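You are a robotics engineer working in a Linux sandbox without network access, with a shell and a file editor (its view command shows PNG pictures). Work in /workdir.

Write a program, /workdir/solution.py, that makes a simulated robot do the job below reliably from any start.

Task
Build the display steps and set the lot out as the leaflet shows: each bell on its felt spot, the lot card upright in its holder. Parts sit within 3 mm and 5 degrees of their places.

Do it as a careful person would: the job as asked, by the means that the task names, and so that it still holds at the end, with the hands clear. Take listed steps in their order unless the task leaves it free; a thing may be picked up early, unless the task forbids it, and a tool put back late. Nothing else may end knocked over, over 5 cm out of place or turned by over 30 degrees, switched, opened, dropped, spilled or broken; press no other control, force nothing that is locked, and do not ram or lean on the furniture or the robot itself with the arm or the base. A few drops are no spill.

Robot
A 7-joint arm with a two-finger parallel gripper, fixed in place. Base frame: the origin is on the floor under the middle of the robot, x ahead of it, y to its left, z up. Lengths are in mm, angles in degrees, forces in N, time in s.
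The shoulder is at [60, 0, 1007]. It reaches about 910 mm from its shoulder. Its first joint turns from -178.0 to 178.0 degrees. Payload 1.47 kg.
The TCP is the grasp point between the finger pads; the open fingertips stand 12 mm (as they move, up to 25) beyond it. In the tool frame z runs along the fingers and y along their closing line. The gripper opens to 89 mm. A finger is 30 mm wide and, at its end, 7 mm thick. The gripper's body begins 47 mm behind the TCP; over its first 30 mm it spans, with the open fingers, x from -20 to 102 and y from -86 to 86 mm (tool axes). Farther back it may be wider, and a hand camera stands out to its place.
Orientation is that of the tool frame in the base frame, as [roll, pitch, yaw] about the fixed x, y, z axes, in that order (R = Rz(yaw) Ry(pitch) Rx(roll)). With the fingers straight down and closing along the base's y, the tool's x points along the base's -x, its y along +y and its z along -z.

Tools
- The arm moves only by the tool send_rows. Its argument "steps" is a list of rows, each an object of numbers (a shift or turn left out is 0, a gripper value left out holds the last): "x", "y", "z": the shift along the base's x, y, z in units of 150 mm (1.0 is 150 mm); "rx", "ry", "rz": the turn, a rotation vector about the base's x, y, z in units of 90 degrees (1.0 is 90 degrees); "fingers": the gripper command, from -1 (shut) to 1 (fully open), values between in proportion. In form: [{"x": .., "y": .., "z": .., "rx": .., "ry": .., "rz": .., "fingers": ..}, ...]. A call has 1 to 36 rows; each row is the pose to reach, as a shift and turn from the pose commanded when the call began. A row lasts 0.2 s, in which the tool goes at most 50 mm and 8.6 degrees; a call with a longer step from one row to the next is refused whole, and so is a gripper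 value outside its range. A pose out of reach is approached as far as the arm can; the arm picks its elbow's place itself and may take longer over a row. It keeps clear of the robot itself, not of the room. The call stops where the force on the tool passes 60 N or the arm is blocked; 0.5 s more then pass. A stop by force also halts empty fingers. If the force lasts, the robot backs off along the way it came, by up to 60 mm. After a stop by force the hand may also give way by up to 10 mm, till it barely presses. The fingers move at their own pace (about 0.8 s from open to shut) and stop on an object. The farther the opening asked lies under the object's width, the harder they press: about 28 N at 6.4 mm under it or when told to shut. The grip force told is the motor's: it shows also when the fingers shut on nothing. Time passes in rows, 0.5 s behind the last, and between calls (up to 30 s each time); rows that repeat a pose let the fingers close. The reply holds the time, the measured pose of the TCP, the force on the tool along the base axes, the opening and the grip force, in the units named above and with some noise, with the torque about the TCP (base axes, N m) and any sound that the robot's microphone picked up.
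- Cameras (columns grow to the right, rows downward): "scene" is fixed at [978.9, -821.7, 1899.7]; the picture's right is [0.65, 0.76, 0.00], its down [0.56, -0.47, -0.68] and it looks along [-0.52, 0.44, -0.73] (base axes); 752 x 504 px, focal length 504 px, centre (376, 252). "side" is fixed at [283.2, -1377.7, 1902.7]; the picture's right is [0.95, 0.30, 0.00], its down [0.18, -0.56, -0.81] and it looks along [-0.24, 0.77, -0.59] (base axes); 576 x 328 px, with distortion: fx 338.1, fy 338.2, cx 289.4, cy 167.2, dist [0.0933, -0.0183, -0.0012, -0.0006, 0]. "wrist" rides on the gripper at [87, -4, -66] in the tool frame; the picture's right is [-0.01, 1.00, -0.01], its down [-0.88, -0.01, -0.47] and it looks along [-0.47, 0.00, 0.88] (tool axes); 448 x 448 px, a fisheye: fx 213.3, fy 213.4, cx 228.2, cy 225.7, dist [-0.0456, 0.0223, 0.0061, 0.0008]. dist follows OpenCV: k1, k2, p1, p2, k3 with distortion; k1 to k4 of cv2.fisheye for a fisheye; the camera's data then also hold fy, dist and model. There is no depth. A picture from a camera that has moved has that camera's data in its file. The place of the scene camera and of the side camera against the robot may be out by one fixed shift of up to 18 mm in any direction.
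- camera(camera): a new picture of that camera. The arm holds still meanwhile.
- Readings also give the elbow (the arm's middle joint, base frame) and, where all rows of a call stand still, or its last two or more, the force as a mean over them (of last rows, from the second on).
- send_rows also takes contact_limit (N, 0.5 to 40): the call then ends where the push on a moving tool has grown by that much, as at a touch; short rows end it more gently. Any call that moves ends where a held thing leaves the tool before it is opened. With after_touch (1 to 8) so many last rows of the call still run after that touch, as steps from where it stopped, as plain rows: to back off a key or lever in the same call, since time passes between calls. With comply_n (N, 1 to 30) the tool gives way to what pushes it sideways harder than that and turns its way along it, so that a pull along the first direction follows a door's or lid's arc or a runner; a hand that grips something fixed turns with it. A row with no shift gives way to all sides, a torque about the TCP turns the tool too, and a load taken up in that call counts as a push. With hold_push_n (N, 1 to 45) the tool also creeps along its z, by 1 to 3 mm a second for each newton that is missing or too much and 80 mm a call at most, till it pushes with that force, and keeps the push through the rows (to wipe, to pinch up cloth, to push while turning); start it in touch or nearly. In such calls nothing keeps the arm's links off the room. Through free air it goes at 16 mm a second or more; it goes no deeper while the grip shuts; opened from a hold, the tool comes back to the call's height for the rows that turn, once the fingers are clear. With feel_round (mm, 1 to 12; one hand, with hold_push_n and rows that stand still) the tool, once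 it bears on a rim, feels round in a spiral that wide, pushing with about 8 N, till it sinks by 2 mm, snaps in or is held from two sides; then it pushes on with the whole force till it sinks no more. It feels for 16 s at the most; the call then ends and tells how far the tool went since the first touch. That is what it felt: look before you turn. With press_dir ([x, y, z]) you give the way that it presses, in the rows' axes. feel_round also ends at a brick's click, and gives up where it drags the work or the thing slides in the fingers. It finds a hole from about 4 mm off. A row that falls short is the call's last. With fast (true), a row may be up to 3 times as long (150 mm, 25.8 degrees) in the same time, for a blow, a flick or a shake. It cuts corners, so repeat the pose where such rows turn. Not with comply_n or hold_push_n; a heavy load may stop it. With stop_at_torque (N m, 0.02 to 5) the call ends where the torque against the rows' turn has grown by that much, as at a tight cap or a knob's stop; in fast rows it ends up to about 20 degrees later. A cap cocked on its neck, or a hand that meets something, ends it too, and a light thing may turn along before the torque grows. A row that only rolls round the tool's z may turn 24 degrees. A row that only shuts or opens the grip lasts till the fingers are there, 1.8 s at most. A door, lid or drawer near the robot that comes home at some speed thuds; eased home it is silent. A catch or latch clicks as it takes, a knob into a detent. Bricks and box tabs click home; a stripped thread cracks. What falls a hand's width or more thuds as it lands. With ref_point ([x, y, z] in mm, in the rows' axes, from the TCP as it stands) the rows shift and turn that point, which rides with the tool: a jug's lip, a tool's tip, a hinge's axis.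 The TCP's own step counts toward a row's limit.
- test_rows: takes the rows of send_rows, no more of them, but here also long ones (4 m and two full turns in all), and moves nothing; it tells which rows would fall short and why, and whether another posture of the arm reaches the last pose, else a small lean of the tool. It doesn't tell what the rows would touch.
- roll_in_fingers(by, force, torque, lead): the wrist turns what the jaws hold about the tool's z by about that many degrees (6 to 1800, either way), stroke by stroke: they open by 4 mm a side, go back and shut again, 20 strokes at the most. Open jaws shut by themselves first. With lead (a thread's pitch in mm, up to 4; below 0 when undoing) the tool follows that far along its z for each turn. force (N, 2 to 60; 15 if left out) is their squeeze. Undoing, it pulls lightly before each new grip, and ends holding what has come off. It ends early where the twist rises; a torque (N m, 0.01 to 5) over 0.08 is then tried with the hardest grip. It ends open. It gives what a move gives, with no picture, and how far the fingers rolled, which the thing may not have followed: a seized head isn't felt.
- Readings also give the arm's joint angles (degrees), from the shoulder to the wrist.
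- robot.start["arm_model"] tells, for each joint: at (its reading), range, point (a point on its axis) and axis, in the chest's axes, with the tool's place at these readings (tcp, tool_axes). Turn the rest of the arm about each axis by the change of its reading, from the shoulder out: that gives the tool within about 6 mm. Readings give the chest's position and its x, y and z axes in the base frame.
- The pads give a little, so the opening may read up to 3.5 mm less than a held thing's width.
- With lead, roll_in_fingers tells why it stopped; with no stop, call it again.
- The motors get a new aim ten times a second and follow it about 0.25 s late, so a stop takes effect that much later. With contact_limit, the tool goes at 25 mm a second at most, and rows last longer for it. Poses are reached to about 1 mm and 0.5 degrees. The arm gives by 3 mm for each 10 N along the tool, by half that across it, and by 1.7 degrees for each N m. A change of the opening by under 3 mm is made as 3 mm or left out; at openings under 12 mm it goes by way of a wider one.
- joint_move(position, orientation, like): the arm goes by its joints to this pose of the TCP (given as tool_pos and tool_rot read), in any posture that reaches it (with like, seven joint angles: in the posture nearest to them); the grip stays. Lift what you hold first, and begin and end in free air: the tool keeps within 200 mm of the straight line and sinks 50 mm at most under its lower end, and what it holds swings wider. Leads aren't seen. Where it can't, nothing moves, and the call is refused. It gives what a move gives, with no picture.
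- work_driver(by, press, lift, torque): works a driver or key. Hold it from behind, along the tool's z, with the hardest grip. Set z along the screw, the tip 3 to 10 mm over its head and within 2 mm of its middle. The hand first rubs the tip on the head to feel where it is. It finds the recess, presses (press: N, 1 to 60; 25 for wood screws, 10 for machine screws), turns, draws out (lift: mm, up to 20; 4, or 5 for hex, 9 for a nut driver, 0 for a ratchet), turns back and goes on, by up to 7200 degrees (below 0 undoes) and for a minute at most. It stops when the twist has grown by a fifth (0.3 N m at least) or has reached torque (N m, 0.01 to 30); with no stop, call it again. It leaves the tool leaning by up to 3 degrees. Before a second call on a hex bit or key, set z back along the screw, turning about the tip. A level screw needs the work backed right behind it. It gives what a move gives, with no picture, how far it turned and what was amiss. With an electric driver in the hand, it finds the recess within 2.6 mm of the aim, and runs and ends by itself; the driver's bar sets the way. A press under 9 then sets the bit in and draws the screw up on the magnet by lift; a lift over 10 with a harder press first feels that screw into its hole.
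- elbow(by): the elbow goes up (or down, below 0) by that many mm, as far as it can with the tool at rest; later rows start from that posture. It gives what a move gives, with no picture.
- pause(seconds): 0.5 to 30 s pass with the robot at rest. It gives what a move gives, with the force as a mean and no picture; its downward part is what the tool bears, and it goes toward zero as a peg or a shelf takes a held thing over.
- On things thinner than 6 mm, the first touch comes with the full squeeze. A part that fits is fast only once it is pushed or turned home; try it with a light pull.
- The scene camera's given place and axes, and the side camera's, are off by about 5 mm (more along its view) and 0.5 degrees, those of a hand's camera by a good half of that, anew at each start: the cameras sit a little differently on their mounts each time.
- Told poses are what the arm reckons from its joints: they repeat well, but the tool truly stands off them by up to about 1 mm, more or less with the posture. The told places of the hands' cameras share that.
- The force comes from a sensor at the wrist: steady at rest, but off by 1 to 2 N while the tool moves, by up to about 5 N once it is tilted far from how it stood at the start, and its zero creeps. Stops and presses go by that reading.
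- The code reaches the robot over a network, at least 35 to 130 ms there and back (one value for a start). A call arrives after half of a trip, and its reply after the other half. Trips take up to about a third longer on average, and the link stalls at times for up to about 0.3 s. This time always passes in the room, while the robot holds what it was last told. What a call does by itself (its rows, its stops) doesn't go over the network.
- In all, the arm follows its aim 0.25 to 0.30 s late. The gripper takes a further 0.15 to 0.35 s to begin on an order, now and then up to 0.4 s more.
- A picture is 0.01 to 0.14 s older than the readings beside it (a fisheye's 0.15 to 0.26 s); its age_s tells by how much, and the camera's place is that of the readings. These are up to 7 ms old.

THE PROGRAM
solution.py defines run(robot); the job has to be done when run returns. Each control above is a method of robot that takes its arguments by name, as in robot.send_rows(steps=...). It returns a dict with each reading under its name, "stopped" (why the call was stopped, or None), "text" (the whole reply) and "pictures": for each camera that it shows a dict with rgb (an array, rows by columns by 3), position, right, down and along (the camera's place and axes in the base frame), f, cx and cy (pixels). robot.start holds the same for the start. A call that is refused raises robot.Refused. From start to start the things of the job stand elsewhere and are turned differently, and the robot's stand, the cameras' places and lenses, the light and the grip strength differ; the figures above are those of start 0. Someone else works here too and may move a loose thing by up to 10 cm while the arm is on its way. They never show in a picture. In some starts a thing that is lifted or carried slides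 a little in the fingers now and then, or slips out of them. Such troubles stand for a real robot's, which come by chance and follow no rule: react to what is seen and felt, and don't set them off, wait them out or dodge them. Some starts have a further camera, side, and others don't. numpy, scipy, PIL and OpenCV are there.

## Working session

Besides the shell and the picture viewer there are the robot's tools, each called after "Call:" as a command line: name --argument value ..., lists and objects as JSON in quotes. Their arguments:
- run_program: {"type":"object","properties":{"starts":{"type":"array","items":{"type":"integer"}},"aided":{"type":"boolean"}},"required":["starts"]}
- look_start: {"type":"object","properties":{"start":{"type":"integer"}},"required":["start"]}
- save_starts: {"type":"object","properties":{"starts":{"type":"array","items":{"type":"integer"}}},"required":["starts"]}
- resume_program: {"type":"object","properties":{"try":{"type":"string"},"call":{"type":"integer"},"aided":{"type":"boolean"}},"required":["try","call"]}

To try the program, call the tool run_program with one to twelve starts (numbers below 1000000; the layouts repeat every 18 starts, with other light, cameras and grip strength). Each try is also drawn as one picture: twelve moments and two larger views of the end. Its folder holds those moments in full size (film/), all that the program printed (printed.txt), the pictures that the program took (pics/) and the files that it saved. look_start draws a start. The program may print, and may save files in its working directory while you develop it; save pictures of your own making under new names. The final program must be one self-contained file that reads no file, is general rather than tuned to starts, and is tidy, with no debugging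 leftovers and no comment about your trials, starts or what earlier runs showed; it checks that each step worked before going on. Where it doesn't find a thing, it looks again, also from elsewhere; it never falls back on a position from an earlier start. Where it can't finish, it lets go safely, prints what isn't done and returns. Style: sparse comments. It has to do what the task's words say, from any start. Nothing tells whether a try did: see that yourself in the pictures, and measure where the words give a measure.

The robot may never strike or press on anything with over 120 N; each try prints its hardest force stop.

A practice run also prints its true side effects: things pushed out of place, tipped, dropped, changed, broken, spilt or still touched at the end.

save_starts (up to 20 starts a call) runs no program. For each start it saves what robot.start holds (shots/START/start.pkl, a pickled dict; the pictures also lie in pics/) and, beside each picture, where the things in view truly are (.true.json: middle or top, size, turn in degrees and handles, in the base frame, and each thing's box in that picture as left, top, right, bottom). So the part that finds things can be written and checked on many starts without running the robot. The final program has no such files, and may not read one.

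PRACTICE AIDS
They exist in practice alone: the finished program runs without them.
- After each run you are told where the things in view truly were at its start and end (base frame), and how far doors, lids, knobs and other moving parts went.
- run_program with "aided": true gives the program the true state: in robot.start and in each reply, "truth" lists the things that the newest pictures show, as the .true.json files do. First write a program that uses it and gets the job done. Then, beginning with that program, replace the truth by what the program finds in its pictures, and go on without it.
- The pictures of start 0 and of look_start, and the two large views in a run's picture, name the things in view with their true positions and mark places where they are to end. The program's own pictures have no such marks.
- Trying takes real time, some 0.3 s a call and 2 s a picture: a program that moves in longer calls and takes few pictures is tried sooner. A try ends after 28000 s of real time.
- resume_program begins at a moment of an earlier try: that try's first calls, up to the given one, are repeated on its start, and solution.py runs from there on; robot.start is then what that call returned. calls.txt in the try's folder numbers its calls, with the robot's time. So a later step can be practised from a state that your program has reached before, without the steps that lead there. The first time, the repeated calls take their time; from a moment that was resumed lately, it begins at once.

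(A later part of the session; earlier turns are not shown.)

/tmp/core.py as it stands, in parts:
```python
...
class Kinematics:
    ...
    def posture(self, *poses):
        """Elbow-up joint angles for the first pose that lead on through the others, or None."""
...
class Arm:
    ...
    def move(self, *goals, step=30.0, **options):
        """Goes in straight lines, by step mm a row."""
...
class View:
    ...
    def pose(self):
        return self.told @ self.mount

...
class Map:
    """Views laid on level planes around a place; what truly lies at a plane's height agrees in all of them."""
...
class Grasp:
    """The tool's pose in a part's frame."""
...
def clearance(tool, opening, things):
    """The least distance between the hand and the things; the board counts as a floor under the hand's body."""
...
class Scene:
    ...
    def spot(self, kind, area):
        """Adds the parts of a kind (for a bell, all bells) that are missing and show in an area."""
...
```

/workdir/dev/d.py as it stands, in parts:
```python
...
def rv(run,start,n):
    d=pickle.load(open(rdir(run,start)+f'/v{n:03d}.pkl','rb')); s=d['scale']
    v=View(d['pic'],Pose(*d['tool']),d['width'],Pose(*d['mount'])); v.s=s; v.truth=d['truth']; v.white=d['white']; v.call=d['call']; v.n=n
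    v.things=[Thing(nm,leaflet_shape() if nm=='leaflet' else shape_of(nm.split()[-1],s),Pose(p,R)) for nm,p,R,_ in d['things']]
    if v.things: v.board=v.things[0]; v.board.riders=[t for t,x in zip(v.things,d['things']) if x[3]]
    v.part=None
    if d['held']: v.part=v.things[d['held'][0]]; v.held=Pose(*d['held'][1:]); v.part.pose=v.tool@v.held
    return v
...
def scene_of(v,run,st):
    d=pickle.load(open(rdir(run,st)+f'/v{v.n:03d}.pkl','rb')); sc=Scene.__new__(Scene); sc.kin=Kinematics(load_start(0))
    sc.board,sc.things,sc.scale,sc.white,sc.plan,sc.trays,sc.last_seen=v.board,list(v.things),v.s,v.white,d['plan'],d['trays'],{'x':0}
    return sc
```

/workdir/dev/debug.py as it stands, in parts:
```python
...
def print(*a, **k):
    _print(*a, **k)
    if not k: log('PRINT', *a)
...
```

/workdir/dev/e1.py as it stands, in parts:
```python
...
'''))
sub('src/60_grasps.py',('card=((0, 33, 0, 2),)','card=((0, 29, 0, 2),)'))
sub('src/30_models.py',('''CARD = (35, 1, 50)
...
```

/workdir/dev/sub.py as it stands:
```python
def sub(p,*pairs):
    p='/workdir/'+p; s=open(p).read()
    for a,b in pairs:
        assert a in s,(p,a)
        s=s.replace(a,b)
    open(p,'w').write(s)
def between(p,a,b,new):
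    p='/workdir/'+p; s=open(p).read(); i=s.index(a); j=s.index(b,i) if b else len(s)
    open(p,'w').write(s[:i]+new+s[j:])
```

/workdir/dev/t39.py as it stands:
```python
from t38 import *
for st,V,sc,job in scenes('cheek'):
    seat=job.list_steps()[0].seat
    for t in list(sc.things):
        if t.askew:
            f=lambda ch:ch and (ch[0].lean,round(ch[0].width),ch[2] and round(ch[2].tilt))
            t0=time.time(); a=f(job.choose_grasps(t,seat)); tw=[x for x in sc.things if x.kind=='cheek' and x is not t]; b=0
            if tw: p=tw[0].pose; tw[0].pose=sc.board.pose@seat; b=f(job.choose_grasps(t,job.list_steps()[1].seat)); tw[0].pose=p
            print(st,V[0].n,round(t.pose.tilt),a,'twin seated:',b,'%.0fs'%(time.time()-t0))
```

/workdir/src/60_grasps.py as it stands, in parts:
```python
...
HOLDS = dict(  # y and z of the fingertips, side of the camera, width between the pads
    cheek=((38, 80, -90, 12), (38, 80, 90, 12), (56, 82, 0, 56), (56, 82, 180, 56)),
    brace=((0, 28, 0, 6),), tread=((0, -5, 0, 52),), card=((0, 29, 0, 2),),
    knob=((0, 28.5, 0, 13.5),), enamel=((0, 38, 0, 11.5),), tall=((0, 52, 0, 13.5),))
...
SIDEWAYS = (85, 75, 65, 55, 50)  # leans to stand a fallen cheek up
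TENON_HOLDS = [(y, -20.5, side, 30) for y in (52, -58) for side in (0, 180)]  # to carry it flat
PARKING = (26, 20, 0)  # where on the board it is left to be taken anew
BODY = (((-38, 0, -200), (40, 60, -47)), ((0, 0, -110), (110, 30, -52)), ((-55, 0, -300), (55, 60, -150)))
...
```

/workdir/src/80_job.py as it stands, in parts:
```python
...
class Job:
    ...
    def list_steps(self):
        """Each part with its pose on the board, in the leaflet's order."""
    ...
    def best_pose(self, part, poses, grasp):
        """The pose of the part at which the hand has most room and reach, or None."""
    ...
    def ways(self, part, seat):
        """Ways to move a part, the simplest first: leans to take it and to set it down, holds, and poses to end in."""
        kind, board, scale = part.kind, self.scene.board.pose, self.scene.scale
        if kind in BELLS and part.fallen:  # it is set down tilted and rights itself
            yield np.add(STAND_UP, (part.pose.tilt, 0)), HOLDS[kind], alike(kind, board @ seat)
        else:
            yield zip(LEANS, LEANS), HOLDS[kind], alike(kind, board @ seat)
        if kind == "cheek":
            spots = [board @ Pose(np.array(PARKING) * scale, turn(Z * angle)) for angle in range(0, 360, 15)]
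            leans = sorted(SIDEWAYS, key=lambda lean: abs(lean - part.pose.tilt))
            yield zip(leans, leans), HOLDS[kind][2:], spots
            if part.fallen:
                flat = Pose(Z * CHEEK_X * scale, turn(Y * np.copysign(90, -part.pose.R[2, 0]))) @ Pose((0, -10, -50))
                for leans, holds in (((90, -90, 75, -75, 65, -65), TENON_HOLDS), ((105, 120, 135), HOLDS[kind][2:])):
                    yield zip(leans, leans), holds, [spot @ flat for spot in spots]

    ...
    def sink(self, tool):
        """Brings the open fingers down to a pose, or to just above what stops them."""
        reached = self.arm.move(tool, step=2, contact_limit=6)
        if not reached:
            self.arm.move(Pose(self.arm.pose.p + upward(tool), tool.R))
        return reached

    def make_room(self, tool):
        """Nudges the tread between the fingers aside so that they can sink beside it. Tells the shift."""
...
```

```bash
cd /workdir/dev && python3 - <<'E'
from sub import *
between('src/80_job.py','    def make_room','    # -------- setting down','''    def make_room(self, tool):
        """Nudges the tread between the fingers aside so that they can sink beside it. Tells the shift."""
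        arm, shift = self.arm, np.zeros(3)
        step = tool.R[:, 1] * np.copysign(4, (self.scene.trays.get("treads", tool.p) - tool.p) @ tool.R[:, 1])
        for _ in range(2):
            shift, height = shift + step, arm.aim.p[2]
            arm.move(tool + (shift + Z * (height - tool.p[2])), step=2, contact_limit=6)
            if self.sink(tool + shift):
                break
            if arm.aim.p[2] > height - 1:
                step = step * -1.8
        return shift

''')
E
cat > t41.py <<'E'
from d import *
v=rv(20,39,26); sc=scene_of(v,20,39); V=[rv(20,39,n) for n in (26,27,28)]; c=np.array([762,231,768.]); sc.last_seen={'cheek':c}; sc.spot('cheek',Map(V,c,260,1.5)); t=sc.things[-1]
job=Job.__new__(Job); job.scene,job.kin=sc,sc.kin; o=sc.things[:-1]
for pairs,holds,ends in list(job.ways(t,job.list_steps()[1].seat))[1:]:
    for (l,_),h in itertools.product(pairs,holds):
        g=Grasp('cheek',h,l,sc.scale); tool=t.pose@g.pose
        if tool.tilt>130: print(l,h,round(180-tool.tilt),'room',round(clearance(tool,g.opening,o)),'R',round(np.hypot(*(tool.p-sc.kin.shoulder)[:2])),sc.kin.posture(tool+Z*40,tool) is not None,bool(job.best_pose(t,ends,g)))
E
python3 t41.py
```

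```text
85 (56, 82, 180, 56) 18 room 14 R 846 False True
75 (56, 82, 180, 56) 28 room -6 R 847 False True
65 (56, 82, 180, 56) 38 room -26 R 849 False True
55 (56, 82, 180, 56) 48 room -46 R 848 False True
90 (52, -20.5, 180, 30) 13 room 47 R 765 False True
90 (-58, -20.5, 180, 30) 13 room 29 R 714 False True
-90 (52, -20.5, 0, 30) 13 room 59 R 765 False True
-90 (-58, -20.5, 0, 30) 13 room 36 R 714 False True
75 (52, -20.5, 180, 30) 28 room 18 R 768 False True
75 (-58, -20.5, 180, 30) 28 room 18 R 717 False True
-75 (52, -20.5, 0, 30) 28 room 48 R 768 False True
-75 (-58, -20.5, 0, 30) 28 room 38 R 717 False True
65 (52, -20.5, 180, 30) 38 room -3 R 770 False True
65 (-58, -20.5, 180, 30) 38 room -2 R 719 False True
-65 (52, -20.5, 0, 30) 38 room 38 R 770 False True
-65 (-58, -20.5, 0, 30) 38 room 0 R 719 False True
105 (56, 82, 180, 56) 2 room 47 R 843 False True
120 (56, 82, 180, 56) 17 room 37 R 841 False True
135 (56, 82, 180, 56) 32 room 23 R 839 False True
```

```bash
cd /workdir/dev && python3 - <<'E'
from sub import *
sub('src/60_grasps.py',('''TENON_HOLDS = [(y, -20.5, side, 30) for y in (52, -58) for side in (0, 180)]  # to carry it flat
''','''FLATWAYS = (  # leans and holds to carry it flat, by a tenon or by its top step
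    ((90, -90, 70, -70), [(y, -20.5, side, 30) for y in (52, -58) for side in (0, 180)]),
    ((105, 120, 135), HOLDS["cheek"][2:]),
    ((130, -130), [(y, -15.5, side, 30) for y in (52, -58) for side in (0, 180)]))
'''))
sub('src/80_job.py',('(((90, -90, 75, -75, 65, -65), TENON_HOLDS), ((105, 120, 135), HOLDS[kind][2:]))','FLATWAYS'))
E
python3 t41.py | tail -4; python3 t39.py | grep "^3[45]"; cd ..; ./build.sh && echo built
```

```text
130 (52, -15.5, 180, 30) 27 room 39 R 763 True True
130 (-58, -15.5, 180, 30) 27 room 22 R 711 True True
-130 (52, -15.5, 0, 30) 27 room 5 R 763 True False
-130 (-58, -15.5, 0, 30) 27 room 0 R 711 True False
34 16 90 None twin seated: None 0s
34 22 90 None twin seated: None 0s
35 16 90 (120, 53, 90) twin seated: (105, 53, 90) 0s
35 16 11 (30, 53, None) twin seated: (30, 53, None) 1s
built
```

Call:
run_program --starts '[46,47,48,49,50,51,52,53,54,55]'

```text
start 46: the program ran to its end; ended at 856 s after 604 calls; force stops 0; side effects: none; picture: runs/021_start46/film.png
truly, at the start (base frame, mm): display board middle [547.0, 83.0, 758.0], turned -170.0 degrees; stepped cheek middle [793.0, -125.0, 809.0], turned -153.0 degrees; stepped cheek middle [835.0, -103.0, 809.0], turned -153.0 degrees; slotted brace middle [513.0, 472.0, 775.0], turned 109.0 degrees; display tread middle [323.0, 411.0, 763.0], turned 109.0 degrees; display tread middle [387.0, 427.0, 763.0], turned 109.0 degrees; display tread middle [457.0, 453.0, 763.0], turned 110.0 degrees; brass knob bell middle [665.0, -218.0, 773.0], turned 124.0 degrees; nickel knob bell middle [715.0, -193.0, 773.0], turned -113.0 degrees; copper knob bell middle [639.0, -148.0, 773.0], turned 107.0 degrees; blue enamel bell middle [776.0, -222.0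, 782.0], turned -94.0 degrees; red enamel bell middle [695.0, -121.0, 782.0], turned -134.0 degrees; green enamel bell middle [617.0, -88.0, 782.0], turned -90.0 degrees; tall nickel bell middle [709.0, -54.0, 792.0], turned 94.0 degrees; tall copper bell middle [759.0, -140.0, 792.0], turned -141.0 degrees; tall brass bell middle [699.0, -261.0, 792.0], turned -124.0 degrees
truly, at the end (base frame, mm): display board middle [547.0, 83.0, 758.0], turned -169.0 degrees; stepped cheek middle [631.0, 77.0, 807.0], turned -169.0 degrees; stepped cheek middle [470.0, 47.0, 807.0], turned -170.0 degrees; slotted brace middle [564.0, -7.0, 830.0], turned 11.0 degrees; display tread middle [541.0, 116.0, 793.0], turned 10.0 degrees; display tread middle [550.0, 62.0, 826.0], turned 10.0 degrees; display tread middle [561.0, 8.0, 859.0], turned 10.0 degrees; brass knob bell middle [591.0, 125.0, 819.0], turned -120.0 degrees; nickel knob bell middle [542.0, 115.0, 819.0], turned 2.0 degrees; copper knob bell middle [492.0, 107.0, 819.0], turned -137.0 degrees; blue enamel bell middle [601.0, 71.0, 861.0], turned -158.0 degrees; red enamel bell middle [551.0, 61.0, 861.0], turned -19.0 degrees; green enamel bell middle [502.0, 51.0, 861.0], turned 70.0 degrees; tall nickel bell middle [610.0, 17.0, 905.0], turned 104.0 degrees; tall copper bell middle [560.0, 8.0, 905.0], turned -130.0 degrees; tall brass bell middle [510.0, -1.0, 905.0], turned -114.0 degrees
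The steps are built and the lot is set out.

start 47: the program ran to its end; ended at 836 s after 609 calls; force stops 0; side effects: none; picture: runs/021_start47/film.png
truly, at the start (base frame, mm): display board middle [435.0, 352.0, 755.0], turned -23.0 degrees; stepped cheek middle [736.0, 273.0, 808.0], turned -123.0 degrees; stepped cheek middle [761.0, 313.0, 808.0], turned -123.0 degrees; slotted brace middle [241.0, 675.0, 773.0], turned 154.0 degrees; display tread middle [147.0, 495.0, 761.0], turned 157.0 degrees; display tread middle [179.0, 561.0, 761.0], turned 154.0 degrees; display tread middle [212.0, 627.0, 761.0], turned 154.0 degrees; brass knob bell middle [616.0, 154.0, 770.0], turned 133.0 degrees; nickel knob bell middle [687.0, 135.0, 770.0], turned 128.0 degrees; copper knob bell middle [620.0, 215.0, 770.0], turned -143.0 degrees; blue enamel bell middle [773.0, 194.0, 780.0], turned -139.0 degrees; red enamel bell middle [734.0, 83.0, 780.0], turned 61.0 degrees; green enamel bell middle [566.0, 184.0, 780.0], turned -154.0 degrees; tall nickel bell middle [632.0, 266.0, 790.0], turned 81.0 degrees; tall copper bell middle [701.0, 250.0, 790.0], turned 103.0 degrees; tall brass bell middle [713.0, 183.0, 790.0], turned 17.0 degrees
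truly, at the end (base frame, mm): display board middle [435.0, 352.0, 755.0], turned -23.0 degrees; stepped cheek middle [366.0, 404.0, 806.0], turned -23.0 degrees; stepped cheek middle [520.0, 340.0, 806.0], turned -23.0 degrees; slotted brace middle [471.0, 438.0, 829.0], turned -23.0 degrees; display tread middle [422.0, 320.0, 791.0], turned -23.0 degrees; display tread middle [443.0, 372.0, 825.0], turned -23.0 degrees; display tread middle [465.0, 424.0, 858.0], turned -22.0 degrees; brass knob bell middle [374.0, 341.0, 817.0], turned 6.0 degrees; nickel knob bell middle [421.0, 322.0, 817.0], turned 1.0 degrees; copper knob bell middle [470.0, 301.0, 817.0], turned 90.0 degrees; blue enamel bell middle [396.0, 392.0, 860.0], turned -102.0 degrees; red enamel bell middle [443.0, 372.0, 860.0], turned -54.0 degrees; green enamel bell middle [491.0, 353.0, 860.0], turned 79.0 degrees; tall nickel bell middle [416.0, 443.0, 905.0], turned 104.0 degrees; tall copper bell middle [465.0, 424.0, 905.0], turned 95.0 degrees; tall brass bell middle [512.0, 403.0, 905.0], turned 9.0 degrees
The steps are built and the lot is set out.

start 48: the program ran to its end; ended at 820 s after 630 calls; force stops 0; side effects: none; picture: runs/021_start48/film.png
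truly, at the start (base frame, mm): display board middle [435.0, 165.0, 761.0], turned -125.0 degrees; stepped cheek middle [687.0, -1.0, 812.0], turned -132.0 degrees; stepped cheek middle [718.0, 34.0, 812.0], turned -132.0 degrees; slotted brace middle [382.0, 506.0, 778.0], turned 108.0 degrees; display tread middle [195.0, 449.0, 767.0], turned -69.0 degrees; display tread middle [262.0, 471.0, 767.0], turned 108.0 degrees; display tread middle [338.0, 490.0, 767.0], turned 107.0 degrees; brass knob bell middle [667.0, -55.0, 776.0], turned 113.0 degrees; nickel knob bell middle [526.0, -71.0, 776.0], turned -158.0 degrees; copper knob bell middle [666.0, -169.0, 776.0], turned -22.0 degrees; blue enamel bell middle [558.0, -104.0, 785.0], turned -69.0 degrees; red enamel bell middle [579.0, -29.0, 785.0], turned 63.0 degrees; green enamel bell middle [725.0, -92.0, 785.0], turned -42.0 degrees; tall nickel bell middle [620.0, -150.0, 795.0], turned 166.0 degrees; tall copper bell middle [656.0, -104.0, 795.0], turned 112.0 degrees; tall brass bell middle [569.0, 27.0, 795.0], turned 145.0 degrees
truly, at the end (base frame, mm): display board middle [436.0, 165.0, 761.0], turned -125.0 degrees; stepped cheek middle [499.0, 219.0, 810.0], turned -125.0 degrees; stepped cheek middle [407.0, 87.0, 810.0], turned -125.0 degrees; slotted brace middle [510.0, 114.0, 832.0], turned 55.0 degrees; display tread middle [410.0, 184.0, 795.0], turned -125.0 degrees; display tread middle [453.0, 153.0, 828.0], turned 56.0 degrees; display tread middle [496.0, 122.0, 861.0], turned 55.0 degrees; brass knob bell middle [439.0, 225.0, 821.0], turned -102.0 degrees; nickel knob bell middle [410.0, 183.0, 821.0], turned 3.0 degrees; copper knob bell middle [382.0, 143.0, 821.0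], turned 138.0 degrees; blue enamel bell middle [483.0, 193.0, 863.0], turned 106.0 degrees; red enamel bell middle [454.0, 154.0, 863.0], turned -153.0 degrees; green enamel bell middle [426.0, 112.0, 863.0], turned 119.0 degrees; tall nickel bell middle [526.0, 163.0, 905.0], turned -169.0 degrees; tall copper bell middle [497.0, 122.0, 905.0], turned 152.0 degrees; tall brass bell middle [468.0, 81.0, 905.0], turned 170.0 degrees
The steps are built and the lot is set out.

start 49: the program ran to its end; ended at 1146 s after 744 calls; force stops 0; side effects: none; picture: runs/021_start49/film.png
truly, at the start (base frame, mm): display board middle [532.0, 232.0, 758.0], turned -147.0 degrees; stepped cheek middle [783.0, 71.0, 809.0], turned -123.0 degrees; stepped cheek middle [809.0, 111.0, 809.0], turned -123.0 degrees; slotted brace middle [427.0, 616.0, 775.0], turned 127.0 degrees; display tread middle [265.0, 498.0, 763.0], turned 127.0 degrees; display tread middle [333.0, 533.0, 763.0], turned 127.0 degrees; display tread middle [384.0, 594.0, 763.0], turned 129.0 degrees; brass knob bell middle [637.0, -26.0, 773.0], turned -43.0 degrees; nickel knob bell middle [669.0, -58.0, 773.0], turned 22.0 degrees; copper knob bell middle [689.0, 27.0, 773.0], turned 38.0 degrees; blue enamel bell middle [728.0, -87.0, 782.0], turned -152.0 degrees; red enamel bell middle [784.0, -131.0, 782.0], turned 166.0 degrees; green enamel bell middle [773.0, -24.0, 782.0], turned -21.0 degrees; tall nickel bell middle [823.0, -27.0, 792.0], turned 163.0 degrees; tall copper bell middle [743.0, 43.0, 792.0], turned 86.0 degrees; tall brass bell middle [678.0, 82.0, 792.0], turned 10.0 degrees
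truly, at the end (base frame, mm): display board middle [535.0, 228.0, 758.0], turned -147.0 degrees; stepped cheek middle [616.0, 254.0, 807.0], turned -147.0 degrees; stepped cheek middle [477.0, 166.0, 807.0], turned -147.0 degrees; slotted brace middle [584.0, 151.0, 830.0], turned 33.0 degrees; display tread middle [517.0, 256.0, 793.0], turned 33.0 degrees; display tread middle [546.0, 211.0, 826.0], turned 33.0 degrees; display tread middle [576.0, 164.0, 860.0], turned 33.0 degrees; brass knob bell middle [560.0, 284.0, 819.0], turned 125.0 degrees; nickel knob bell middle [517.0, 256.0, 819.0], turned 144.0 degrees; copper knob bell middle [475.0, 229.0, 819.0], turned 158.0 degrees; blue enamel bell middle [589.0, 237.0, 861.0], turned -29.0 degrees; red enamel bell middle [546.0, 210.0, 861.0], turned 124.0 degrees; green enamel bell middle [504.0, 182.0, 861.0], turned 102.0 degrees; tall nickel bell middle [619.0, 191.0, 905.0], turned -178.0 degrees; tall copper bell middle [576.0, 164.0, 905.0], turned 104.0 degrees; tall brass bell middle [533.0, 136.0, 905.0], turned 27.0 degrees
Setting the cheek: the part slipped out of the fingers.
Setting the tread: the part slipped out of the fingers.
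Setting the tread: the fingers missed the tread.
Setting the tread: the part slipped out of the fingers.
The steps are built and the lot is set out.

start 50: the program ran to its end; ended at 1049 s after 776 calls; force stops 0; side effects: none; picture: runs/021_start50/film.png
truly, at the start (base frame, mm): display board middle [483.0, 297.0, 743.0], turned 140.0 degrees; stepped cheek middle [735.0, 132.0, 794.0], turned -121.0 degrees; stepped cheek middle [759.0, 172.0, 794.0], turned -121.0 degrees; slotted brace middle [275.0, 589.0, 760.0], turned 147.0 degrees; display tread middle [172.0, 417.0, 748.0], turned -28.0 degrees; display tread middle [202.0, 485.0, 748.0], turned 147.0 degrees; display tread middle [241.0, 546.0, 748.0], turned 147.0 degrees; brass knob bell middle [732.0, 10.0, 757.0], turned -125.0 degrees; nickel knob bell middle [718.0, -50.0, 757.0], turned -104.0 degrees; copper knob bell middle [562.0, 49.0, 757.0], turned 46.0 degrees; blue enamel bell middle [682.0, -8.0, 767.0], turned 124.0 degrees; red enamel bell middle [645.0, 84.0, 767.0], turned -22.0 degrees; green enamel bell middle [621.0, 16.0, 767.0], turned 164.0 degrees; tall nickel bell middle [775.0, 36.0, 777.0], turned 52.0 degrees; tall copper bell middle [612.0, 126.0, 777.0], turned 128.0 degrees; tall brass bell middle [695.0, 62.0, 777.0], turned 130.0 degrees
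truly, at the end (base frame, mm): display board middle [483.0, 297.0, 743.0], turned 141.0 degrees; stepped cheek middle [533.0, 228.0, 792.0], turned 141.0 degrees; stepped cheek middle [406.0, 332.0, 792.0], turned 141.0 degrees; slotted brace middle [425.0, 226.0, 815.0], turned -39.0 degrees; display tread middle [504.0, 322.0, 777.0], turned 141.0 degrees; display tread middle [469.0, 280.0, 811.0], turned -39.0 degrees; display tread middle [434.0, 238.0, 844.0], turned -40.0 degrees; brass knob bell middle [543.0, 290.0, 803.0], turned -74.0 degrees; nickel knob bell middle [504.0, 322.0, 803.0], turned -54.0 degrees; copper knob bell middle [464.0, 354.0, 803.0], turned 96.0 degrees; blue enamel bell middle [507.0, 247.0, 846.0], turned 174.0 degrees; red enamel bell middle [469.0, 281.0, 846.0], turned 14.0 degrees; green enamel bell middle [430.0, 313.0, 846.0], turned -146.0 degrees; tall nickel bell middle [474.0, 206.0, 889.0], turned 75.0 degrees; tall copper bell middle [434.0, 239.0, 889.0], turned 104.0 degrees; tall brass bell middle [396.0, 271.0, 889.0], turned 121.0 degrees
Setting the cheek: the part slipped out of the fingers.
Setting the cheek: the part slipped out of the fingers.
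The steps are built and the lot is set out.

start 51: the program ran to its end; ended at 807 s after 614 calls; force stops 0; side effects: none; picture: runs/021_start51/film.png
truly, at the start (base frame, mm): display board middle [531.0, 158.0, 758.0], turned 77.0 degrees; stepped cheek middle [738.0, -46.0, 808.0], turned -128.0 degrees; stepped cheek middle [766.0, -10.0, 808.0], turned -128.0 degrees; slotted brace middle [398.0, 498.0, 774.0], turned 140.0 degrees; display tread middle [270.0, 352.0, 763.0], turned 140.0 degrees; display tread middle [315.0, 406.0, 763.0], turned -41.0 degrees; display tread middle [360.0, 460.0, 763.0], turned 140.0 degrees; brass knob bell middle [714.0, -127.0, 772.0], turned -75.0 degrees; nickel knob bell middle [554.0, -102.0, 772.0], turned -164.0 degrees; copper knob bell middle [728.0, -198.0, 772.0], turned 109.0 degrees; blue enamel bell middle [616.0, -99.0, 781.0], turned 136.0 degrees; red enamel bell middle [780.0, -149.0, 781.0], turned 85.0 degrees; green enamel bell middle [680.0, -181.0, 781.0], turned -39.0 degrees; tall nickel bell middle [635.0, -150.0, 791.0], turned 130.0 degrees; tall copper bell middle [629.0, -38.0, 791.0], turned 142.0 degrees; tall brass bell middle [687.0, -65.0, 791.0], turned 103.0 degrees
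truly, at the end (base frame, mm): display board middle [531.0, 158.0, 758.0], turned 77.0 degrees; stepped cheek middle [493.0, 86.0, 806.0], turned 77.0 degrees; stepped cheek middle [530.0, 241.0, 806.0], turned 77.0 degrees; slotted brace middle [444.0, 179.0, 828.0], turned 77.0 degrees; display tread middle [563.0, 151.0, 792.0], turned 77.0 degrees; display tread middle [511.0, 164.0, 824.0], turned -104.0 degrees; display tread middle [459.0, 176.0, 856.0], turned 76.0 degrees; brass knob bell middle [551.0, 103.0, 817.0], turned -74.0 degrees; nickel knob bell middle [562.0, 151.0, 817.0], turned -162.0 degrees; copper knob bell middle [574.0, 199.0, 817.0], turned 110.0 degrees; blue enamel bell middle [500.0, 116.0, 858.0], turned 137.0 degrees; red enamel bell middle [511.0, 163.0, 858.0], turned -94.0 degrees; green enamel bell middle [523.0, 211.0, 858.0], turned -37.0 degrees; tall nickel bell middle [447.0, 128.0, 900.0], turned 161.0 degrees; tall copper bell middle [459.0, 176.0, 900.0], turned -171.0 degrees; tall brass bell middle [470.0, 224.0, 900.0], turned 149.0 degrees
The steps are built and the lot is set out.

start 52: the program ran to its end; ended at 864 s after 648 calls; force stops 0; side effects: none; picture: runs/021_start52/film.png
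truly, at the start (base frame, mm): display board middle [449.0, 229.0, 760.0], turned -131.0 degrees; stepped cheek middle [745.0, 154.0, 809.0], turned -120.0 degrees; stepped cheek middle [767.0, 192.0, 809.0], turned -120.0 degrees; slotted brace middle [283.0, 594.0, 776.0], turned 141.0 degrees; display tread middle [175.0, 446.0, 765.0], turned 140.0 degrees; display tread middle [203.0, 504.0, 765.0], turned 141.0 degrees; display tread middle [246.0, 557.0, 765.0], turned 141.0 degrees; brass knob bell middle [656.0, 60.0, 774.0], turned -51.0 degrees; nickel knob bell middle [705.0, 19.0, 774.0], turned -135.0 degrees; copper knob bell middle [609.0, 73.0, 774.0], turned -58.0 degrees; blue enamel bell middle [643.0, 109.0, 783.0], turned -136.0 degrees; red enamel bell middle [701.0, 63.0, 783.0], turned 43.0 degrees; green enamel bell middle [756.0, -17.0, 783.0], turned -66.0 degrees; tall nickel bell middle [711.0, 112.0, 793.0], turned 30.0 degrees; tall copper bell middle [636.0, 177.0, 793.0], turned 62.0 degrees; tall brass bell middle [780.0, 65.0, 793.0], turned 172.0 degrees
truly, at the end (base frame, mm): display board middle [449.0, 229.0, 760.0], turned -131.0 degrees; stepped cheek middle [515.0, 274.0, 807.0], turned -131.0 degrees; stepped cheek middle [414.0, 157.0, 807.0], turned -131.0 degrees; slotted brace middle [515.0, 172.0, 828.0], turned 49.0 degrees; display tread middle [426.0, 250.0, 793.0], turned 49.0 degrees; display tread middle [464.0, 216.0, 825.0], turned 49.0 degrees; display tread middle [503.0, 182.0, 856.0], turned 49.0 degrees; brass knob bell middle [457.0, 286.0, 818.0], turned 88.0 degrees; nickel knob bell middle [426.0, 249.0, 818.0], turned 4.0 degrees; copper knob bell middle [394.0, 214.0, 818.0], turned 65.0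 degrees; blue enamel bell middle [496.0, 253.0, 858.0], turned -12.0 degrees; red enamel bell middle [464.0, 216.0, 858.0], turned -178.0 degrees; green enamel bell middle [434.0, 179.0, 858.0], turned 73.0 degrees; tall nickel bell middle [535.0, 218.0, 899.0], turned 49.0 degrees; tall copper bell middle [503.0, 182.0, 899.0], turned 81.0 degrees; tall brass bell middle [472.0, 145.0, 899.0], turned -154.0 degrees
Setting the brass knob: the brass knob is not where it was.
The steps are built and the lot is set out.

start 53: the program ran to its end; ended at 815 s after 605 calls; force stops 0; side effects: none; picture: runs/021_start53/film.png
truly, at the start (base frame, mm): display board middle [483.0, 278.0, 747.0], turned 158.0 degrees; stepped cheek middle [736.0, 116.0, 796.0], turned -135.0 degrees; stepped cheek middle [768.0, 148.0, 796.0], turned -135.0 degrees; slotted brace middle [360.0, 634.0, 763.0], turned 128.0 degrees; display tread middle [205.0, 520.0, 752.0], turned 128.0 degrees; display tread middle [260.0, 562.0, 752.0], turned 128.0 degrees; display tread middle [315.0, 605.0, 752.0], turned 128.0 degrees; brass knob bell middle [767.0, 33.0, 761.0], turned 109.0 degrees; nickel knob bell middle [641.0, 77.0, 761.0], turned -58.0 degrees; copper knob bell middle [641.0, -9.0, 761.0], turned 134.0 degrees; blue enamel bell middle [602.0, 29.0, 770.0], turned -71.0 degrees; red enamel bell middle [578.0, 91.0, 770.0], turned 151.0 degrees; green enamel bell middle [680.0, -49.0, 770.0], turned 39.0 degrees; tall nickel bell middle [703.0, 39.0, 780.0], turned -46.0 degrees; tall copper bell middle [608.0, 136.0, 780.0], turned -174.0 degrees; tall brass bell middle [694.0, 104.0, 780.0], turned 104.0 degrees
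truly, at the end (base frame, mm): display board middle [483.0, 278.0, 747.0], turned 157.0 degrees; stepped cheek middle [549.0, 228.0, 795.0], turned 157.0 degrees; stepped cheek middle [402.0, 289.0, 795.0], turned 157.0 degrees; slotted brace middle [449.0, 196.0, 816.0], turned -23.0 degrees; display tread middle [495.0, 307.0, 780.0], turned -22.0 degrees; display tread middle [476.0, 258.0, 812.0], turned -23.0 degrees; display tread middle [455.0, 210.0, 845.0], turned -22.0 degrees; brass knob bell middle [542.0, 288.0, 805.0], turned 176.0 degrees; nickel knob bell middle [495.0, 306.0, 805.0], turned 9.0 degrees; copper knob bell middle [450.0, 326.0, 805.0], turned -158.0 degrees; blue enamel bell middle [521.0, 239.0, 846.0], turned -4.0 degrees; red enamel bell middle [475.0, 258.0, 846.0], turned -127.0 degrees; green enamel bell middle [430.0, 276.0, 846.0], turned 106.0 degrees; tall nickel bell middle [500.0, 191.0, 889.0], turned -24.0 degrees; tall copper bell middle [455.0, 210.0, 889.0], turned -166.0 degrees; tall brass bell middle [410.0, 228.0, 889.0], turned 96.0 degrees
The steps are built and the lot is set out.

start 54: the program ran to its end; ended at 897 s after 671 calls; force stops 0; side effects: none; picture: runs/021_start54/film.png
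truly, at the start (base frame, mm): display board middle [505.0, 211.0, 752.0], turned -148.0 degrees; stepped cheek middle [794.0, 41.0, 803.0], turned -150.0 degrees; stepped cheek middle [835.0, 64.0, 803.0], turned -150.0 degrees; slotted brace middle [315.0, 554.0, 769.0], turned 130.0 degrees; display tread middle [160.0, 430.0, 757.0], turned 130.0 degrees; display tread middle [210.0, 480.0, 757.0], turned 129.0 degrees; display tread middle [270.0, 523.0, 757.0], turned 130.0 degrees; brass knob bell middle [654.0, -15.0, 767.0], turned 107.0 degrees; nickel knob bell middle [623.0, 27.0, 767.0], turned 78.0 degrees; copper knob bell middle [683.0, -66.0, 767.0], turned -21.0 degrees; blue enamel bell middle [726.0, -37.0, 776.0], turned 97.0 degrees; red enamel bell middle [755.0, 38.0, 776.0], turned -73.0 degrees; green enamel bell middle [672.0, 33.0, 776.0], turned -34.0 degrees; tall nickel bell middle [700.0, -128.0, 786.0], turned 88.0 degrees; tall copper bell middle [783.0, -91.0, 786.0], turned 37.0 degrees; tall brass bell middle [705.0, 86.0, 786.0], turned 81.0 degrees
truly, at the end (base frame, mm): display board middle [505.0, 211.0, 752.0], turned -148.0 degrees; stepped cheek middle [586.0, 237.0, 801.0], turned -148.0 degrees; stepped cheek middle [447.0, 149.0, 801.0], turned -148.0 degrees; slotted brace middle [554.0, 134.0, 824.0], turned 32.0 degrees; display tread middle [488.0, 239.0, 787.0], turned 32.0 degrees; display tread middle [517.0, 193.0, 820.0], turned 32.0 degrees; display tread middle [546.0, 147.0, 853.0], turned 32.0 degrees; brass knob bell middle [531.0, 265.0, 812.0], turned -101.0 degrees; nickel knob bell middle [488.0, 240.0, 812.0], turned -160.0 degrees; copper knob bell middle [445.0, 213.0, 812.0], turned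 101.0 degrees; blue enamel bell middle [560.0, 220.0, 855.0], turned -140.0 degrees; red enamel bell middle [517.0, 193.0, 855.0], turned 28.0 degrees; green enamel bell middle [474.0, 166.0, 855.0], turned 88.0 degrees; tall nickel bell middle [588.0, 174.0, 898.0], turned 121.0 degrees; tall copper bell middle [545.0, 148.0, 898.0], turned 54.0 degrees; tall brass bell middle [502.0, 120.0, 898.0], turned 83.0 degrees
Setting the red enamel: the part slipped out of the fingers.
Setting the card: the part slipped out of the fingers.
The steps are built and the lot is set out.

start 55: the program ran to its end; ended at 859 s after 640 calls; force stops 0; side effects: none; picture: runs/021_start55/film.png
truly, at the start (base frame, mm): display board middle [581.0, 91.0, 758.0], turned -68.0 degrees; stepped cheek middle [784.0, -128.0, 808.0], turned -156.0 degrees; stepped cheek middle [825.0, -109.0, 808.0], turned -156.0 degrees; slotted brace middle [465.0, 473.0, 775.0], turned 136.0 degrees; display tread middle [336.0, 340.0, 763.0], turned 137.0 degrees; display tread middle [376.0, 387.0, 763.0], turned 136.0 degrees; display tread middle [425.0, 438.0, 763.0], turned 133.0 degrees; brass knob bell middle [711.0, -200.0, 772.0], turned 66.0 degrees; nickel knob bell middle [605.0, -97.0, 772.0], turned 69.0 degrees; copper knob bell middle [668.0, -227.0, 772.0], turned -33.0 degrees; blue enamel bell middle [731.0, -141.0, 781.0], turned 35.0 degrees; red enamel bell middle [626.0, -149.0, 781.0], turned 137.0 degrees; green enamel bell middle [667.0, -126.0, 781.0], turned -34.0 degrees; tall nickel bell middle [705.0, -43.0, 791.0], turned -51.0 degrees; tall copper bell middle [698.0, -263.0, 791.0], turned 54.0 degrees; tall brass bell middle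 [785.0, -245.0, 791.0], turned -123.0 degrees
truly, at the end (base frame, mm): display board middle [580.0, 91.0, 758.0], turned -68.0 degrees; stepped cheek middle [570.0, 173.0, 806.0], turned -68.0 degrees; stepped cheek middle [630.0, 25.0, 806.0], turned -68.0 degrees; slotted brace middle [663.0, 125.0, 828.0], turned -68.0 degrees; display tread middle [550.0, 79.0, 792.0], turned -68.0 degrees; display tread middle [599.0, 98.0, 824.0], turned -68.0 degrees; display tread middle [649.0, 118.0, 857.0], turned -68.0 degrees; brass knob bell middle [532.0, 124.0, 817.0], turned 104.0 degrees; nickel knob bell middle [551.0, 78.0, 817.0], turned -59.0 degrees; copper knob bell middle [570.0, 33.0, 817.0], turned -175.0 degrees; blue enamel bell middle [581.0, 143.0, 858.0], turned -77.0 degrees; red enamel bell middle [601.0, 99.0, 858.0], turned -20.0 degrees; green enamel bell middle [619.0, 53.0, 858.0], turned -177.0 degrees; tall nickel bell middle [631.0, 164.0, 901.0], turned 16.0 degrees; tall copper bell middle [649.0, 119.0, 901.0], turned 32.0 degrees; tall brass bell middle [668.0, 74.0, 901.0], turned -161.0 degrees
The steps are built and the lot is set out.
```

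```bash
cd /workdir; ls; cat build.sh; wc -l src/*.py; cd dev; python3 rep.py 21 | head -120
```

```text
__pycache__
build.sh
dev
out
pics
runs
shots
solution.py
src
start0
#!/bin/sh
cd /workdir
cat src/[1-9]*.py > solution.py
[ "$1" = final ] || cat dev/debug.py $1 >> solution.py
python3 -m py_compile solution.py
   96 src/10_base.py
  141 src/20_arm.py
  266 src/30_models.py
  162 src/40_vision.py
  154 src/50_search.py
   97 src/55_colours.py
   69 src/60_grasps.py
  219 src/70_eyes.py
  398 src/80_job.py
   12 src/90_run.py
 1614 total
46 OK ch3 ch3 br3 tr3s tr3 tr3 ca5 | worst 1.6 green enamel | low 0.69 v107 card
47 OK ch3 ch3s br3 tr3s tr3 tr3 ca6 | worst 1.0 nickel knob | low 0.66 v113 tread
48 OK ch9 ch3 br5s tr3 tr3 tr3 ca9 | worst 1.3 copper tall | low 0.63 v113 copper tall
49 OK ch0 ch3 ch4 br3s tr0 tr3 tr3 tr3 ca7 | worst 1.4 copper knob | low 0.63 v90 board 
     c68 heard: thud 
     c68 Setting the cheek: the part slipped out of the fingers. 
     c216 heard: thud 
     c216 Setting the tread: the part slipped out of the fingers. 
     c242 bump11.3 
     c246 Setting the tread: the fingers missed the tread. 
     c273 bump11.4 
     c275 Setting the tread: the part slipped out of the fingers.
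50 OK ch49 ch0 ch0 ch3 br5 tr3 tr3 tr3s ca6 | worst 1.5 card True | low 0.53 v129 tread 
     c193 Setting the cheek: the part slipped out of the fingers. 
     c224 heard: thud 
     c224 Setting the cheek: the part slipped out of the fingers.
51 OK ch4 ch3 br3 tr3 tr3 tr3 ca7 | worst 0.8 nickel knob | low 0.64 v114 brass tall
52 OK ch3 ch11 br3 tr3 tr3 tr3 ca6 | worst 1.3 nickel knob | low 0.66 v21 cheek 
     c469 Setting the brass knob: the brass knob is not where it was.
53 OK ch3 ch3 br3 tr3 tr3 tr3 ca5 | worst 1.5 nickel knob | low 0.57 v13 cheek
54 OK ch3 ch3 br3 tr3 tr3 tr3 en0 ca0 ca7 | worst 1.3 blue enamel | low 0.68 v65 board 
     c400 heard: thud 
     c400 Setting the red enamel: the part slipped out of the fingers. 
     c593 Setting the card: the part slipped out of the fingers.
55 OK ch7 ch3 br3 tr3 tr3 tr3 en1n ca6 | worst 1.2 red enamel | low 0.53 v117 tread
```

```bash
cd /workdir; ls runs | tail -15; ls runs/021_start49; ls runs/021_start49/film
```

```text
020_start41
020_start42
020_start43
020_start44
020_start45
021_start46
021_start47
021_start48
021_start49
021_start50
021_start51
021_start52
021_start53
021_start54
021_start55
calls.txt
film
film.png
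log.txt
pics
printed.txt
replies.txt
solution.py
v000.pkl
v001.pkl
v002.pkl
v003.pkl
v004.pkl
v005.pkl
v006.pkl
v007.pkl
v008.pkl
v009.pkl
v010.pkl
v011.pkl
v012.pkl
v013.pkl
v014.pkl
v015.pkl
v016.pkl
v017.pkl
v018.pkl
v019.pkl
v020.pkl
v021.pkl
v022.pkl
v023.pkl
v024.pkl
v025.pkl
v026.pkl
v027.pkl
v028.pkl
v029.pkl
v030.pkl
v031.pkl
v032.pkl
v033.pkl
v034.pkl
v035.pkl
v036.pkl
v037.pkl
v038.pkl
v039.pkl
v040.pkl
v041.pkl
v042.pkl
v043.pkl
v044.pkl
v045.pkl
v046.pkl
v047.pkl
v048.pkl
v049.pkl
v050.pkl
v051.pkl
v052.pkl
v053.pkl
v054.pkl
v055.pkl
v056.pkl
v057.pkl
v058.pkl
v059.pkl
v060.pkl
v061.pkl
v062.pkl
v063.pkl
v064.pkl
v065.pkl
v066.pkl
v067.pkl
v068.pkl
v069.pkl
v070.pkl
v071.pkl
v072.pkl
v073.pkl
v074.pkl
v075.pkl
v076.pkl
v077.pkl
v078.pkl
v079.pkl
v080.pkl
v081.pkl
v082.pkl
v083.pkl
v084.pkl
v085.pkl
v086.pkl
v087.pkl
v088.pkl
v089.pkl
v090.pkl
v091.pkl
v092.pkl
v093.pkl
v094.pkl
v095.pkl
v096.pkl
v097.pkl
v098.pkl
v099.pkl
v100.pkl
v101.pkl
v102.pkl
v103.pkl
v104.pkl
v105.pkl
v106.pkl
v107.pkl
v108.pkl
v109.pkl
v110.pkl
v111.pkl
v112.pkl
v113.pkl
v114.pkl
v115.pkl
v116.pkl
v117.pkl
v118.pkl
v119.pkl
v120.pkl
v121.pkl
v122.pkl
v123.pkl
v124.pkl
v125.pkl
v126.pkl
v127.pkl
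v128.pkl
v129.pkl
v130.pkl
v131.pkl
v132.pkl
v133.pkl
v134.pkl
v135.pkl
v136.pkl
v137.pkl
v138.pkl
v139.pkl
00_0s.png
01_33s.png
02_95s.png
03_126s.png
04_188s.png
05_261s.png
06_323s.png
07_490s.png
08_619s.png
09_762s.png
10_1045s.png
11_1146s.png
```

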